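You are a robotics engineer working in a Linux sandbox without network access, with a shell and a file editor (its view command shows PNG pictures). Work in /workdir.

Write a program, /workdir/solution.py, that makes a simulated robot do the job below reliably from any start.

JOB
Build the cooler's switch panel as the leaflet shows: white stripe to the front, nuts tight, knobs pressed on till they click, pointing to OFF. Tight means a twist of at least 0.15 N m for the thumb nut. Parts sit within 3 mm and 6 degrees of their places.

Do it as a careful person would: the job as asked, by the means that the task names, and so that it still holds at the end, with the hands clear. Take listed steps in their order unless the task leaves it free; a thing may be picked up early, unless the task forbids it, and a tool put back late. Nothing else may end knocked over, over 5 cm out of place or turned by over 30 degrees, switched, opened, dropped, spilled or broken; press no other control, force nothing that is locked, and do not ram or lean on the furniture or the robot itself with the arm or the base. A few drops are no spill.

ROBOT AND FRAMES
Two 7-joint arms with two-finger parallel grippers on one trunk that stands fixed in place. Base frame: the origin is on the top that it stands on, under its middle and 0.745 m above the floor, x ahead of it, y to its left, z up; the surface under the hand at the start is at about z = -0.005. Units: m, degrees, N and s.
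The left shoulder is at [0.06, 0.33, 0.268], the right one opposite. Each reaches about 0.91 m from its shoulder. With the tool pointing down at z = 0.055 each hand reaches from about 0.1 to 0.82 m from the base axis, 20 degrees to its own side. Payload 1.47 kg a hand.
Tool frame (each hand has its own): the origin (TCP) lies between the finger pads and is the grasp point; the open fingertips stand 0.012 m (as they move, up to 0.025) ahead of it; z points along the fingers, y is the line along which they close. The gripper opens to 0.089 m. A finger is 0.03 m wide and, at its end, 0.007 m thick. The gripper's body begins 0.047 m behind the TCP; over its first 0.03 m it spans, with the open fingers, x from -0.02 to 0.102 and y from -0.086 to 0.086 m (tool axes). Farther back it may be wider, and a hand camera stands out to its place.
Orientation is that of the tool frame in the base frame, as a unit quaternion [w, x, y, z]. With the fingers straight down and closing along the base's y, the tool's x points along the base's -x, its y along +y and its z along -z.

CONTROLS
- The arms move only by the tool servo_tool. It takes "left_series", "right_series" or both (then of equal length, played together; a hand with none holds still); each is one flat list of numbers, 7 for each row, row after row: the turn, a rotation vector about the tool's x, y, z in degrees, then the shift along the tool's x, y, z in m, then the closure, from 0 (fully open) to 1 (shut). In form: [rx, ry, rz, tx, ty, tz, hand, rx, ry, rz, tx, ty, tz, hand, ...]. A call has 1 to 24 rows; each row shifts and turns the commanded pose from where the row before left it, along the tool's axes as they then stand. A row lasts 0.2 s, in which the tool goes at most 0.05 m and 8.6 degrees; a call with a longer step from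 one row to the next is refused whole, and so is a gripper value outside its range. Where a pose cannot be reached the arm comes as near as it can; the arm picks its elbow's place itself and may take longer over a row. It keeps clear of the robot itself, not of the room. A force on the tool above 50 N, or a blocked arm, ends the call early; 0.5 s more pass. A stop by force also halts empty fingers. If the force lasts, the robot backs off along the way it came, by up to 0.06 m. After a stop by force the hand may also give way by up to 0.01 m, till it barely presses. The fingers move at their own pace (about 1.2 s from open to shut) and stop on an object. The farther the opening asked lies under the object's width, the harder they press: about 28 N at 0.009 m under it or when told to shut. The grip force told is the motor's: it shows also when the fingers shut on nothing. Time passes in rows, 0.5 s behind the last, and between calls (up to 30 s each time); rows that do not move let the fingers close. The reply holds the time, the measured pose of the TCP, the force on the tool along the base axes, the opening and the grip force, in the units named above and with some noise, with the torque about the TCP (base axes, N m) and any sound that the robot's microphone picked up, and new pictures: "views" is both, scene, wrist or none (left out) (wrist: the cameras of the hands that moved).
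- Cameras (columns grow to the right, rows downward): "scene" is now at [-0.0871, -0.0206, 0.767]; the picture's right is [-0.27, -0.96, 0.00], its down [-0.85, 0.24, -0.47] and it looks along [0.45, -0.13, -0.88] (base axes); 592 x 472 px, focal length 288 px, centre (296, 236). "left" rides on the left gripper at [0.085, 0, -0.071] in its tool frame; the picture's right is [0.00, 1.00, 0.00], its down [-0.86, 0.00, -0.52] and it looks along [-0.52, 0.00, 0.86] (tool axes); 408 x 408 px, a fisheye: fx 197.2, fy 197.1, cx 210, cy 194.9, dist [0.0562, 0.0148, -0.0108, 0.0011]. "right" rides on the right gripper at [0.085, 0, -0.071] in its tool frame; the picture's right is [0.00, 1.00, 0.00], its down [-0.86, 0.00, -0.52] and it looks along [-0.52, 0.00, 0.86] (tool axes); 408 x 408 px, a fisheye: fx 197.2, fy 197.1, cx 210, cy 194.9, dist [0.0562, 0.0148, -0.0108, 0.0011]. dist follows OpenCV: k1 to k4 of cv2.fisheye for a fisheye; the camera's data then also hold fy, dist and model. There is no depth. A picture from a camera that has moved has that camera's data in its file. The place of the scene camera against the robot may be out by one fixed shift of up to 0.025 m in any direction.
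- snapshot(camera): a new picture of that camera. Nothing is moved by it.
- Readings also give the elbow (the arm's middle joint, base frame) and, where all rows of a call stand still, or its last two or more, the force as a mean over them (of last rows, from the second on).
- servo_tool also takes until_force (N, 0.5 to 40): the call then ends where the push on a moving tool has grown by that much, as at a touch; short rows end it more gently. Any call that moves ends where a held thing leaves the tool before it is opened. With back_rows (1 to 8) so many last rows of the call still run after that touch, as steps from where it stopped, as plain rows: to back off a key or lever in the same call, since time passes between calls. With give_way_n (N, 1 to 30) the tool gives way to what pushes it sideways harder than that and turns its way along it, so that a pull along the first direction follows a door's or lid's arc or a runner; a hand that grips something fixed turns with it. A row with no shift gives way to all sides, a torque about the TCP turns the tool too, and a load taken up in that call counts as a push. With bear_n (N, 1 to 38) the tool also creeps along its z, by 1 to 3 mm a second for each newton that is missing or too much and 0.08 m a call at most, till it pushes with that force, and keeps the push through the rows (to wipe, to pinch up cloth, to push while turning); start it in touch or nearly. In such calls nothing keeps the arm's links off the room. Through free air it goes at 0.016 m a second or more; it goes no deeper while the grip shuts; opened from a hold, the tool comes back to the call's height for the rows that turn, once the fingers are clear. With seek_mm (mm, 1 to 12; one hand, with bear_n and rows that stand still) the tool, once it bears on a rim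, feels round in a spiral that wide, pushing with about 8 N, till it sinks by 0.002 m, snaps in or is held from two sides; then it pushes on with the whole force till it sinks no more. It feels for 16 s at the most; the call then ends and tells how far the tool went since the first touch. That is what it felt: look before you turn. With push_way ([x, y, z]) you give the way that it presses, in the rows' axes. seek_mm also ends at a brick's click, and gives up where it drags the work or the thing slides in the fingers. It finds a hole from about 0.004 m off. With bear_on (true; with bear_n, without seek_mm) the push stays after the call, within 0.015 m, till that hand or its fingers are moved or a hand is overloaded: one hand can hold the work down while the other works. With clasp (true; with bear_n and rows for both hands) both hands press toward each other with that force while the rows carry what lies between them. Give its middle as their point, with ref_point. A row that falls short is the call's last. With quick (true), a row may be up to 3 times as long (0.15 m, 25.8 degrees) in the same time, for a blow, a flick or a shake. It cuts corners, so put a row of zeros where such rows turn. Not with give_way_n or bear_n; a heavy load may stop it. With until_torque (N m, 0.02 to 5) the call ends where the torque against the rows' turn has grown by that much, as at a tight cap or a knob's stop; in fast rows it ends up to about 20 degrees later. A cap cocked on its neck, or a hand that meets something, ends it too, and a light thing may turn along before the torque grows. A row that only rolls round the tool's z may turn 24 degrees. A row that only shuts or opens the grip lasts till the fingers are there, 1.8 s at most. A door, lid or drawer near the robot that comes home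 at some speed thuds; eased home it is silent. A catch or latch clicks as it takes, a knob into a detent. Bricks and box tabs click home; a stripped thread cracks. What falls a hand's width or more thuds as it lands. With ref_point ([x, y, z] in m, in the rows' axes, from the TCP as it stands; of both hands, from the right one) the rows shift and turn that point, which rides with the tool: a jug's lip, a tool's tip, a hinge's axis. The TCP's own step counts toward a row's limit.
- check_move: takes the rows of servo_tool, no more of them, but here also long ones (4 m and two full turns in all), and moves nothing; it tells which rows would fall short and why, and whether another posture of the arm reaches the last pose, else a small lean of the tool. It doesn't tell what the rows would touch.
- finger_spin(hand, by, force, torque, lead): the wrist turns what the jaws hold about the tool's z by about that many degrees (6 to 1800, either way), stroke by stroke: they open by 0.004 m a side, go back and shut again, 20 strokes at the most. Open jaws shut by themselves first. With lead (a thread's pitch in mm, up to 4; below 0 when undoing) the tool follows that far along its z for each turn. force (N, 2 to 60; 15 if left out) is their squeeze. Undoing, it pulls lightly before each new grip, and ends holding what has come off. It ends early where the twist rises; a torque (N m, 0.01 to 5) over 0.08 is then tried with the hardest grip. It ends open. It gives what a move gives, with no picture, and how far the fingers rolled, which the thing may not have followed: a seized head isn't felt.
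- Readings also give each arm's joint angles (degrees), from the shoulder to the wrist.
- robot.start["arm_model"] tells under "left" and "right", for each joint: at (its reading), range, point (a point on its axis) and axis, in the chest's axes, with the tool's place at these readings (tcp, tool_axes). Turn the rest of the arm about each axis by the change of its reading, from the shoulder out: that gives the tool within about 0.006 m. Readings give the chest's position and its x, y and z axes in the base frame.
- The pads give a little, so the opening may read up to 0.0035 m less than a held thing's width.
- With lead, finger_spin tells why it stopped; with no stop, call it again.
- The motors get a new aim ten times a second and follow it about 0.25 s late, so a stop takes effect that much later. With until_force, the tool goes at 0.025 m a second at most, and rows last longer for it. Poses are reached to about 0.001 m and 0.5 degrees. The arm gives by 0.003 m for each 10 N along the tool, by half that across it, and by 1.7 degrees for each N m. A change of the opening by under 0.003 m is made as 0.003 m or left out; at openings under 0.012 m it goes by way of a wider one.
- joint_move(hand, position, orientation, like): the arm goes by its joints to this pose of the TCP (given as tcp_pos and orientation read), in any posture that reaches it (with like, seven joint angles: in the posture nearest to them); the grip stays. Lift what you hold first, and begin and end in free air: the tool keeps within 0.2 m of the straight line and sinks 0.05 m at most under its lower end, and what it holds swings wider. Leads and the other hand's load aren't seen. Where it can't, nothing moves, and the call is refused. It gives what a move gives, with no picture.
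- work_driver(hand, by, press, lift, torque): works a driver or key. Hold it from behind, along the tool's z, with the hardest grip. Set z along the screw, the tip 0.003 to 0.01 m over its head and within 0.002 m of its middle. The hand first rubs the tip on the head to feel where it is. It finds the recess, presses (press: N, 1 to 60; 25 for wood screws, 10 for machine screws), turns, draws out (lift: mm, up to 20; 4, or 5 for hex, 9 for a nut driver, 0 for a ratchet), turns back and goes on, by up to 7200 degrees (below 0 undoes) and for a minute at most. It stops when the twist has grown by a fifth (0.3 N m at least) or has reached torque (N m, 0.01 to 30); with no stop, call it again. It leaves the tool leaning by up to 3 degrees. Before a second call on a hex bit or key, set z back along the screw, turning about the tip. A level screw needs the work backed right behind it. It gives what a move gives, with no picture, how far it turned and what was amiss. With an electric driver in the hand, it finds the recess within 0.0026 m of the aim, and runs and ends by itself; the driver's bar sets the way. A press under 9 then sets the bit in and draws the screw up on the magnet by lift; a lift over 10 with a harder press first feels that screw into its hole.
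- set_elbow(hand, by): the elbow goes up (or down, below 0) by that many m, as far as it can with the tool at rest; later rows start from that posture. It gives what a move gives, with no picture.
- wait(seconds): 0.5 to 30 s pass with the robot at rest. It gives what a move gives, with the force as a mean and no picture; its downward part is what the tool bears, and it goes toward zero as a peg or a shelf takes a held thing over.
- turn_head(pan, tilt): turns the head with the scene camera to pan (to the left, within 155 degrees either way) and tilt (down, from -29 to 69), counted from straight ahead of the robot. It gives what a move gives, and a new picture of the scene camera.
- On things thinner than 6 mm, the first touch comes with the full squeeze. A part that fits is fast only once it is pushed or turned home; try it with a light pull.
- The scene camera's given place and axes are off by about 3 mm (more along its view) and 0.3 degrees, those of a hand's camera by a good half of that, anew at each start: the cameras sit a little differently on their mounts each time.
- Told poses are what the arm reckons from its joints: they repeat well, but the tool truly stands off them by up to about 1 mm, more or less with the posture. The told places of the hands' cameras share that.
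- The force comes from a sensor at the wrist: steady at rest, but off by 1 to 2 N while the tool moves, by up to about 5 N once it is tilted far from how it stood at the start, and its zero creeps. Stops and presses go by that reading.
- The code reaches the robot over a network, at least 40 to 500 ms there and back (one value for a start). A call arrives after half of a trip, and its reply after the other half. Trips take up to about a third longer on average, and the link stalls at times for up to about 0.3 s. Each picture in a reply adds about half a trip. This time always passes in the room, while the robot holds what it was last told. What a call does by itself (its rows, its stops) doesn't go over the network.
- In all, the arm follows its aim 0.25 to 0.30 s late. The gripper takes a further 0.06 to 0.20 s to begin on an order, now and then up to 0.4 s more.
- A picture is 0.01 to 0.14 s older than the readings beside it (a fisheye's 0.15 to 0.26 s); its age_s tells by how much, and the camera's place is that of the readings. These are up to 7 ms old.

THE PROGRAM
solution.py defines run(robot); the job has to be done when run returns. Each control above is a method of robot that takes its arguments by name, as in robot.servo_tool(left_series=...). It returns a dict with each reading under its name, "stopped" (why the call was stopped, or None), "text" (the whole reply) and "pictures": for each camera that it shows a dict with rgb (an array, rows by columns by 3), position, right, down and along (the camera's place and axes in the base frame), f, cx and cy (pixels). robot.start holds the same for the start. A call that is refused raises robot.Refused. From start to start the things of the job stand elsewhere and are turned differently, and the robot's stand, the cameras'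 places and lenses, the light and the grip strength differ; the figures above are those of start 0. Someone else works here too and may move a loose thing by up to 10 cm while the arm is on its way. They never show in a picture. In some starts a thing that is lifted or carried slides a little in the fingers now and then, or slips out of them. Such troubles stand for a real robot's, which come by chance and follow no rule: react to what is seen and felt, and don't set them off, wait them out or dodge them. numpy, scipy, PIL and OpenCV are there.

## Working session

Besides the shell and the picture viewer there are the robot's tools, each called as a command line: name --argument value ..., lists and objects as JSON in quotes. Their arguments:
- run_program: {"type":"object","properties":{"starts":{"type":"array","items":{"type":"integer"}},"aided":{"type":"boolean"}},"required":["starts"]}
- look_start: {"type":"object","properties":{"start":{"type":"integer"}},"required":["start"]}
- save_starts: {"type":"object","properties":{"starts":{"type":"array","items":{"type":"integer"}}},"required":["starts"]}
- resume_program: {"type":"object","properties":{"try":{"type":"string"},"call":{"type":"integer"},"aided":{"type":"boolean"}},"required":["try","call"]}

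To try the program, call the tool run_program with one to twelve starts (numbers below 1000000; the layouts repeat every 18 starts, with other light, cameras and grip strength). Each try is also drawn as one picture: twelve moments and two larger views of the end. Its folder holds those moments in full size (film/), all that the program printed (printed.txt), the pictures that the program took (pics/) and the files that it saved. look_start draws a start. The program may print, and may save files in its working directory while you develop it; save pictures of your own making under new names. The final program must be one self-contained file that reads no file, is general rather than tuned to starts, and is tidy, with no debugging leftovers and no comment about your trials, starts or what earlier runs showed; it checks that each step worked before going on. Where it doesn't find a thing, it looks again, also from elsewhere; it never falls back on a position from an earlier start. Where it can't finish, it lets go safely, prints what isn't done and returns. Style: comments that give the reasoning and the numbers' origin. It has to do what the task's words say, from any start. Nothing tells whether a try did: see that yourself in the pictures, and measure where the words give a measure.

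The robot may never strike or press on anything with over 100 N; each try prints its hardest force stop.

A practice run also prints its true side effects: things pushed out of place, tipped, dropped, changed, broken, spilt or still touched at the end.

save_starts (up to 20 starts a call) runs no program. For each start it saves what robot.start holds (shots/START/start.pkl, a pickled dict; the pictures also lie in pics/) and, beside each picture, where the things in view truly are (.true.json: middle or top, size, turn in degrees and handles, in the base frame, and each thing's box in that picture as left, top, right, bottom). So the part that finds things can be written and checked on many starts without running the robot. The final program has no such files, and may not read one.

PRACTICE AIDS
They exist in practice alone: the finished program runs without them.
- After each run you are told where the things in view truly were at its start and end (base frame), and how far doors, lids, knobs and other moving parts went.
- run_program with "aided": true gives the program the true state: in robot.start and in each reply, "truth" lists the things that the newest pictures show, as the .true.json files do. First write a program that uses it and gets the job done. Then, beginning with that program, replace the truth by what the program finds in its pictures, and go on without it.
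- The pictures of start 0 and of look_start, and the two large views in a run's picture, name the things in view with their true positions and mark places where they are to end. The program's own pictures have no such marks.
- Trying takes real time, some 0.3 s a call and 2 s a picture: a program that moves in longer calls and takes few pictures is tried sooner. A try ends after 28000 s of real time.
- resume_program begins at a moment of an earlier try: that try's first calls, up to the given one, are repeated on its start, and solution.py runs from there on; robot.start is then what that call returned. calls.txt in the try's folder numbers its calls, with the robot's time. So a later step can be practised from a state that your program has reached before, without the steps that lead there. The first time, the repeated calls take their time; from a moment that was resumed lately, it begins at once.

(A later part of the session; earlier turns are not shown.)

View /tmp/a.png

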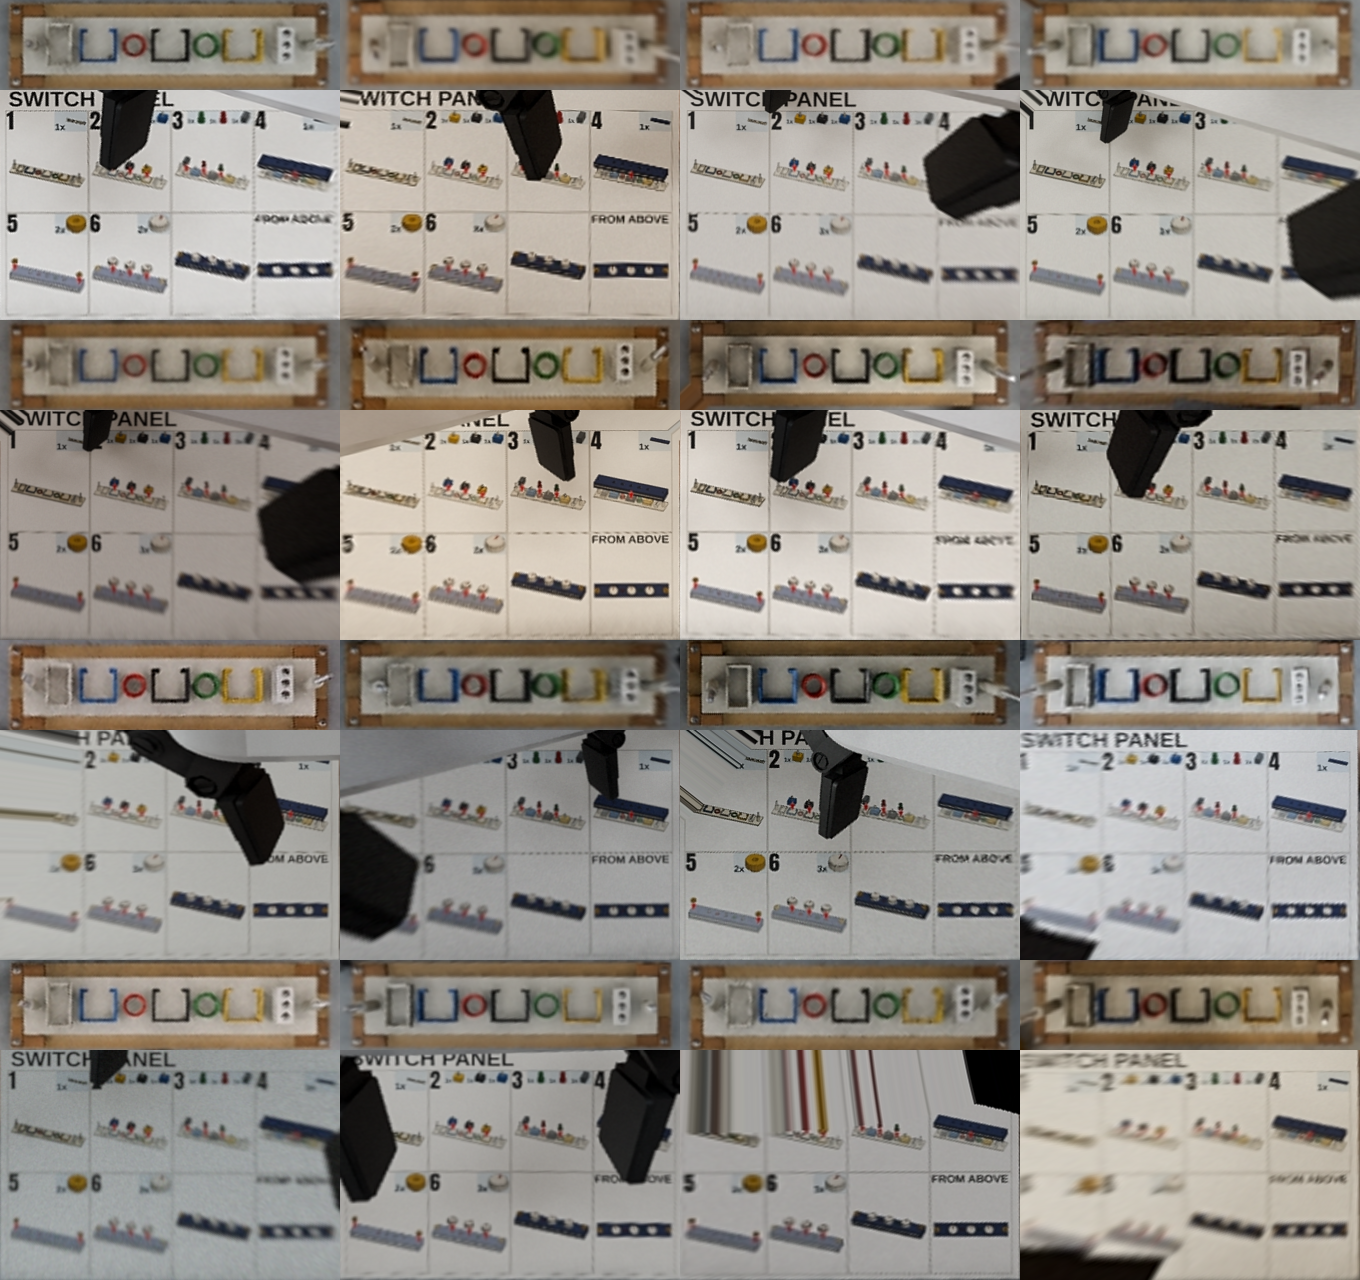

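View /tmp/b.png

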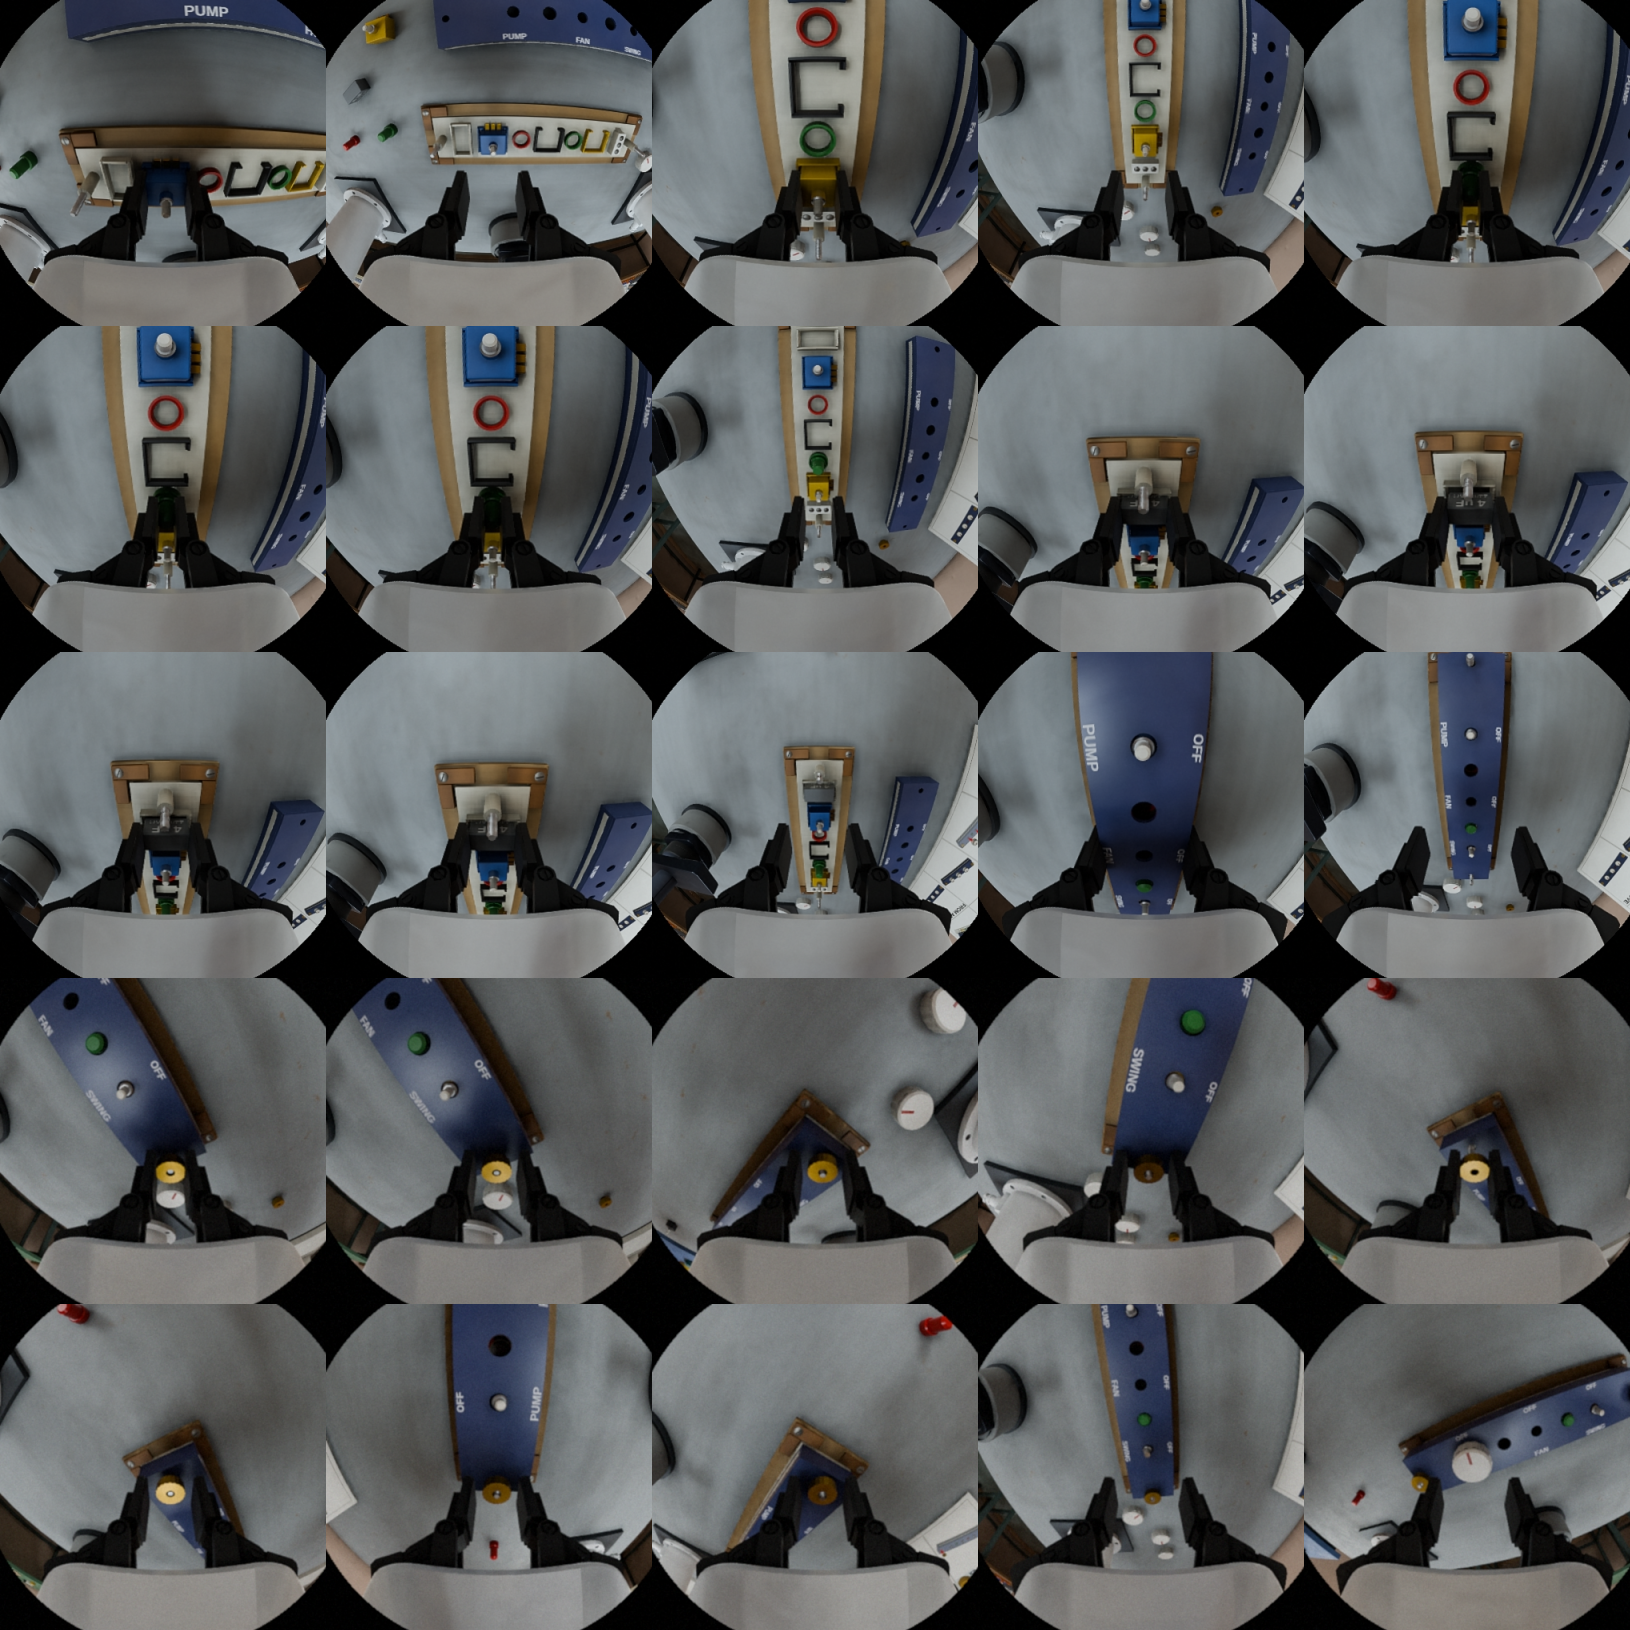

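```bash
cd /workdir && grep -E "hover|touch|bear|spin|ease|wig" runs/008_start12/printed.txt | cut -c1-250 | sed "s/'the force is the mean[^']*'//" | tail -n 78
```

```text
wig 0.003 1 [ 1. -1.  1.] [-0.5 -0.1  0.1] [56.8, -3.7, 10.1, 142.3, 1.3, 41.4, 64.4]
wig 0.01 1 [-1. -1. -1.] [ 0.4 -0.2 -0.4] [62.6, -3.7, 4.2, 142.4, 0.6, 41.2, 64.8]
wig 0.01 1 [1. 1. 1.] [0.  0.2 0. ] [62.5, -3.7, 4.4, 142.3, 0.4, 41.5, 65.0]
wig 0.01 1 [-1. -1.  1.] [-0.2  0.  -0.4] [62.4, -3.7, 4.6, 142.4, 0.2, 41.3, 65.1]
wig 0.01 1 [1. 1. 1.] [-0.1  0.2 -0.6] [62.1, -3.6, 4.9, 142.4, 0.3, 41.3, 65.0]
wig 0.01 1 [-1.  1. -1.] [ 0.1 -0.3  0.5] [62.0, -3.8, 5.0, 142.4, 0.4, 41.3, 64.8]
wig 0.01 1 [ 1. -1. -1.] [0.2 0.4 0.3] [61.8, -3.7, 5.2, 142.3, 0.0, 41.5, 65.3]
wig 0.01 10 [ 1. -1.  1.] [0.3 0.4 0.3] [61.5, -3.7, 5.3, 142.2, 0.6, 41.7, 64.7]
wig 0.01 10 [ 1. -1. -1.] [-0.2  0.  -0.6] [61.3, -3.6, 5.7, 142.2, 0.6, 41.5, 64.8]
wig 0.01 10 [-1.  1. -1.] [0.  0.6 0.2] [60.9, -3.7, 5.9, 142.1, 0.6, 41.8, 64.7]
wig 0.01 10 [-1.  1.  1.] [-0.4  0.3  0.3] [60.7, -3.8, 6.2, 142.4, 0.9, 41.4, 64.7]
wig 0.01 10 [ 1. -1.  1.] [-0.5  1.   0. ] [60.4, -4.0, 6.4, 142.6, 0.9, 41.1, 64.7]
wig 0.01 10 [ 1. -1. -1.] [0.  0.6 0.3] [60.1, -3.8, 6.7, 142.4, 0.8, 41.4, 64.5]
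blue hover 54.4 [ 0.2 -0.1 17.3] yaw 178.5 F [0.2, -0.2, -0.2] T [0.02, 0.02, -0.01] 0.0299 28.0 []
 touch 57.2 [ 0.3 -0.3  0. ] yaw 178.5 F [0.0, 0.3, 0.9] T [-0.02, 0.02, -0.02] 0.0299 27.6 ['stopped in row 11 (left hand): ']
 bear 59.0 [ 0.6 -1.  -0.1] yaw 178.5 F [-1.0, -0.1, 5.0] T [0.08, 0.09, 0.0] 0.0299 27.9 []
yellow hover 76.4 [-0.  -0.3 17.6] yaw -91.8 F [-0.1, 0.2, -0.4] T [-0.05, -0.01, 0.0] 0.0261 28.1 []
 touch 79.3 [-0.3 -0.1  0.3] yaw -91.8 F [-0.2, 0.1, 0.6] T [0.02, -0.02, 0.01] 0.0261 27.8 ['stopped in row 11 (left hand): ']
 bear 81.1 [-0.1 -1.2  0.2] yaw -91.8 F [0.4, 0.0, 3.6] T [0.06, -0.01, -0.01] 0.0261 28.1 []
fuse hover 97.7 [-0.2 -0.8 17.4] yaw -91.9 F [0.2, 0.1, 0.0] T [-0.02, 0.02, 0.0] 0.0128 27.8 []
 touch 100.5 [-0.1 -1.1  0.7] yaw -91.9 F [0.1, 0.1, 0.0] T [-0.01, 0.01, 0.0] 0.0128 28.5 ['stopped in row 11 (left hand): ']
 bear 106.7 [-2.4  1.4  0.8] yaw -91.5 F [1.1, 1.1, 1.1] T [0.0, 0.02, -0.01] 0.0128 27.4 ['the left tool went since the first touch: [-0.0024, 0.0024, 0.0001]', 'stopped in row 6 (left hand): it sank and bears again, or is held from two sides; the c
 ease 107.6 [-2.3  1.2  1.9] yaw -91.5 F [1.0, 0.4, -0.4] T [-0.02, 0.0, 0.0] 0.0128 28.1 []
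fuse hover 108.4 [-1.4  0.1 18.3] yaw -91.9 F [0.1, -0.2, -0.4] T [0.03, 0.01, 0.0] 0.0128 27.3 []
 touch 110.7 [-1.3 -0.   5.6] yaw -91.9 F [-0.1, -0.2, -0.2] T [0.03, -0.02, 0.0] 0.0128 27.9 ['stopped in row 8 (left hand): ']
 bear 113.6 [-2.  -0.   0.4] yaw -91.9 F [-0.1, 0.1, 0.4] T [-0.02, 0.0, 0.0] 0.0128 28.3 ['the left tool went since the first touch: [-0.0005, 0.0006, -0.0051]', 'stopped in row 6 (left hand): it sank and bears again, or is held from two sides; the 
 ease 114.4 [-1.8  0.1  1.3] yaw -91.9 F [-0.1, 0.3, -0.1] T [-0.04, -0.03, 0.0] 0.0128 28.1 []
fuse hover 116.0 [ 0.9  0.9 18.5] yaw -91.9 F [-0.1, 0.0, 0.0] T [-0.01, -0.01, 0.0] 0.0128 27.5 []
 touch 118.2 [0.1 0.2 6.3] yaw -91.9 F [-0.1, 0.0, 0.1] T [0.0, 0.04, 0.02] 0.0128 28.2 ['stopped in row 8 (left hand): ']
 bear 121.3 [0.7 0.3 0.7] yaw -91.8 F [0.2, 0.1, 0.4] T [-0.01, 0.03, 0.01] 0.0128 27.7 ['the left tool went since the first touch: [-0.0007, 0.0003, -0.0056]', 'stopped in row 6 (left hand): it sank and bears again, or is held from two sides; the co
 ease 122.1 [0.5 0.2 1.6] yaw -91.9 F [0.1, -0.1, -0.3] T [0.0, 0.02, 0.01] 0.0128 27.7 []
capac hover 137.5 [ 0.1  0.4 17.3] yaw -91.5 F [-0.1, 0.0, -0.1] T [0.01, -0.01, 0.0] 0.036 28.1 []
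 touch 139.7 [0.3 0.  6.4] yaw -91.5 F [0.0, 0.1, -0.5] T [0.02, -0.01, 0.0] 0.036 27.9 ['stopped in row 8 (left hand): ']
 bear 141.5 [0.5 0.  0.2] yaw -91.5 F [-1.4, 2.8, 6.3] T [-0.02, 0.03, -0.04] 0.036 27.6 []
 ease 142.3 [0.5 0.  0.2] yaw -91.5 F [-0.4, 0.5, 0.5] T [-0.04, -0.02, -0.01] 0.036 27.7 []
capac hover 143.9 [ 0.2 -1.3 18.4] yaw -91.4 F [-0.2, 0.1, -0.3] T [-0.01, -0.03, 0.0] 0.036 27.5 []
 touch 145.9 [ 0.4 -1.5  8.3] yaw -91.4 F [-0.1, 0.2, 0.6] T [-0.01, 0.02, -0.01] 0.036 27.8 ['stopped in row 7 (left hand): ']
 bear 147.7 [ 1.  -2.4  8.3] yaw -91.5 F [0.6, 0.0, 4.1] T [-0.06, 0.05, 0.0] 0.036 28.4 []
 ease 148.5 [ 0.3 -1.8  8.4] yaw -91.3 F [0.5, -0.4, 2.6] T [-0.07, 0.03, 0.01] 0.036 27.6 []
capac hover 152.5 [ 1.1 -0.7 17.6] yaw -91.8 F [0.0, 0.1, -0.3] T [-0.01, -0.01, -0.01] 0.036 27.7 []
 touch 154.6 [ 1.6 -0.7  7. ] yaw -91.3 F [-0.1, 0.6, -0.2] T [-0.04, 0.04, 0.0] 0.036 27.5 ['stopped in row 8 (left hand): ']
 bear 156.4 [ 1.6 -0.7  6.9] yaw -91.3 F [-0.9, 1.4, 3.2] T [0.04, -0.01, 0.02] 0.036 28.1 []
 ease 157.2 [ 1.6 -0.7  6.9] yaw -91.3 F [-0.3, 0.4, 0.2] T [-0.01, -0.03, 0.01] 0.036 27.8 []
capac hover 158.8 [ 0.1  0.4 18.5] yaw -91.9 F [0.2, 0.1, -0.4] T [-0.02, 0.03, 0.0] 0.036 27.9 []
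 touch 160.9 [0.2 0.  6.8] yaw -91.9 F [0.2, 0.4, -0.1] T [0.04, 0.01, 0.01] 0.036 27.6 ['stopped in row 8 (left hand): ']
 bear 162.7 [0.4 0.4 0.4] yaw -91.8 F [-1.6, 2.5, 6.1] T [0.08, -0.05, 0.04] 0.036 27.8 []
 ease 163.5 [0.4 0.4 0.5] yaw -91.8 F [-0.9, 1.5, 3.3] T [0.08, -0.03, 0.03] 0.036 27.9 []
plate hover 176.8 [ 0.3 -0.4 30.4] yaw -91.9 F [0.1, 0.1, -0.8] T [-0.02, 0.01, 0.01] 0.058 27.7 []
 touch 180.9 [ 0.4 -0.5  0.1] yaw -91.9 F [-0.6, 0.4, 0.0] T [-0.18, -0.05, -0.05] 0.058 27.6 ['stopped in row 18 (left hand): ']
 bear 182.7 [ 0.5 -0.7  0.1] yaw -91.9 F [-1.0, 1.2, 2.8] T [0.04, -0.03, 0.03] 0.058 27.3 []
nut hover 205.7 [-0.2  0.1  5.7] yaw -120.0 F [0.2, 0.1, 0.2] T [-0.03, 0.04, 0.0] 0.0215 28.4 []
 touch 208.5 [ -0.   -0.5 -12.6] yaw -120.0 F [0.9, -0.1, 0.7] T [0.01, 0.14, -0.01] 0.0215 28.2 ['stopped in row 11 (right hand): ']
 bear 210.3 [  0.1  -0.3 -12.7] yaw -120.0 F [-0.3, -1.1, 3.6] T [-0.02, 0.13, 0.0] 0.0215 27.4 []
 spin 259.9 [  0.2   0.8 -15.3] yaw -120.7 F [0.2, 0.0, 0.1] T [-0.01, 0.04, 0.0] 0.0325 0.1 ['fingers rolled: 720.0', 'strokes: 6']
 spin 322.8 [ -0.4   1.9 -18.1] yaw 129.4 F [0.2, 0.0, 0.1] T [0.0, 0.05, 0.01] 0.0325 0.1 ['fingers rolled: 1010.0', 'strokes: 7']
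 spin 367.4 [ -1.2   0.4 -20.2] yaw -78.1 F [0.2, 0.1, 0.1] T [-0.02, 0.05, 0.0] 0.0325 0.0 ['fingers rolled: 428.0', 'strokes: 5', 'stopped: the twist at the wrist rose to the torque asked for']
nut hover 384.1 [ 0.8 -0.2  6.1] yaw -119.7 F [0.0, -0.1, -0.4] T [0.0, 0.02, 0.0] 0.022 27.6 []
 touch 385.7 [ 1.6 -0.1 -0.2] yaw -119.7 F [0.4, 0.0, 0.6] T [-0.02, 0.08, 0.01] 0.022 26.9 ['stopped in row 6 (right hand): ']
 bear 387.5 [ 1.7  0.1 -0.2] yaw -119.7 F [-0.3, -1.4, 4.2] T [-0.07, 0.06, 0.01] 0.022 28.1 []
 spin 436.9 [ 0.9  0.5 -9.5] yaw -120.1 F [0.1, -0.1, -0.5] T [0.01, 0.02, 0.0] 0.0339 0.1 ['fingers rolled: 720.0', 'strokes: 6']
 spin 499.8 [ -0.2   0.9 -12.2] yaw 89.2 F [0.5, 0.1, -0.3] T [-0.01, 0.08, -0.01] 0.0328 0.1 ['fingers rolled: 1050.0', 'strokes: 7']
 spin 554.6 [  0.2  -0.1 -13.8] yaw -57.6 F [0.3, -0.3, -0.2] T [0.04, 0.07, -0.01] 0.0336 0.0 ['fingers rolled: 557.0', 'strokes: 6', 'stopped: the twist at the wrist rose to the torque asked for']
knob hover 574.0 [0.2 0.1 6.5] yaw -98.0 F [0.3, -0.1, 0.2] T [0.02, 0.07, -0.01] 0.0 17.3 []
 touch 575.9 [ 0.1 -0.  -3.4] yaw -98.0 F [0.5, -0.3, 0.2] T [0.06, 0.09, -0.01] 0.0 21.9 ['stopped in row 7 (right hand): ']
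 bear 577.6 [ 0.4  0.6 -3.3] yaw -98.0 F [-1.2, 0.6, 4.5] T [-0.01, 0.14, -0.01] 0.0 22.2 []
 bear 579.5 [ 0.9  1.  -3.5] yaw -98.0 F [-2.5, -1.5, 11.1] T [-0.01, 0.15, -0.02] 0.0 21.8 []
 bear 581.3 [ 1.   2.  -3.7] yaw -98.0 F [-2.6, -4.2, 19.7] T [-0.13, 0.14, -0.02] 0.0 22.4 []
 bear 583.1 [ 1.3  2.6 -3.7] yaw -98.0 F [-5.6, -4.8, 27.6] T [-0.18, 0.2, -0.05] 0.0 22.5 []
 bear 584.8 [ 1.3  3.3 -3.8] yaw -98.0 F [-8.5, -8.3, 37.9] T [-0.28, 0.26, -0.03] 0.0 22.0 []
 ease 585.6 [ 1.3  2.4 -3.7] yaw -97.9 F [-0.8, -0.2, 11.4] T [-0.04, 0.05, -0.01] 0.0 21.8 []
knob hover 608.4 [ 0.7 -0.3  6.6] yaw 153.2 F [0.2, 0.0, 0.0] T [-0.01, 0.05, -0.02] 0.0377 27.8 []
 touch 611.4 [  0.6  -0.1 -13.3] yaw 153.2 F [0.5, -0.1, 0.6] T [0.0, 0.1, -0.01] 0.0377 28.1 ['stopped in row 12 (right hand): ']
 bear 613.2 [  1.4   0.6 -13.6] yaw 153.2 F [0.0, 0.1, 4.2] T [-0.05, 0.09, -0.01] 0.0377 28.0 []
 bear 615.0 [  1.3   1.3 -13.9] yaw 153.2 F [0.2, -2.7, 10.8] T [-0.14, 0.1, -0.01] 0.0377 27.6 []
 bear 616.8 [  1.4   1.3 -14.8] yaw 153.2 F [-1.2, -6.5, 19.9] T [-0.26, 0.18, 0.0] 0.0377 28.1 ['heard: snap']
 bear 618.5 [  1.7   1.4 -14.8] yaw 153.2 F [-2.7, -10.1, 29.0] T [-0.36, 0.24, 0.0] 0.0377 27.9 []
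 bear 620.3 [  2.    1.3 -17.5] yaw 153.2 F [-4.3, -13.7, 36.4] T [-0.41, 0.26, 0.03] 0.0377 28.3 []
 ease 621.1 [  1.9   1.1 -17.3] yaw 153.2 F [0.0, -3.2, 12.9] T [-0.18, 0.14, 0.0] 0.0377 27.9 []
```

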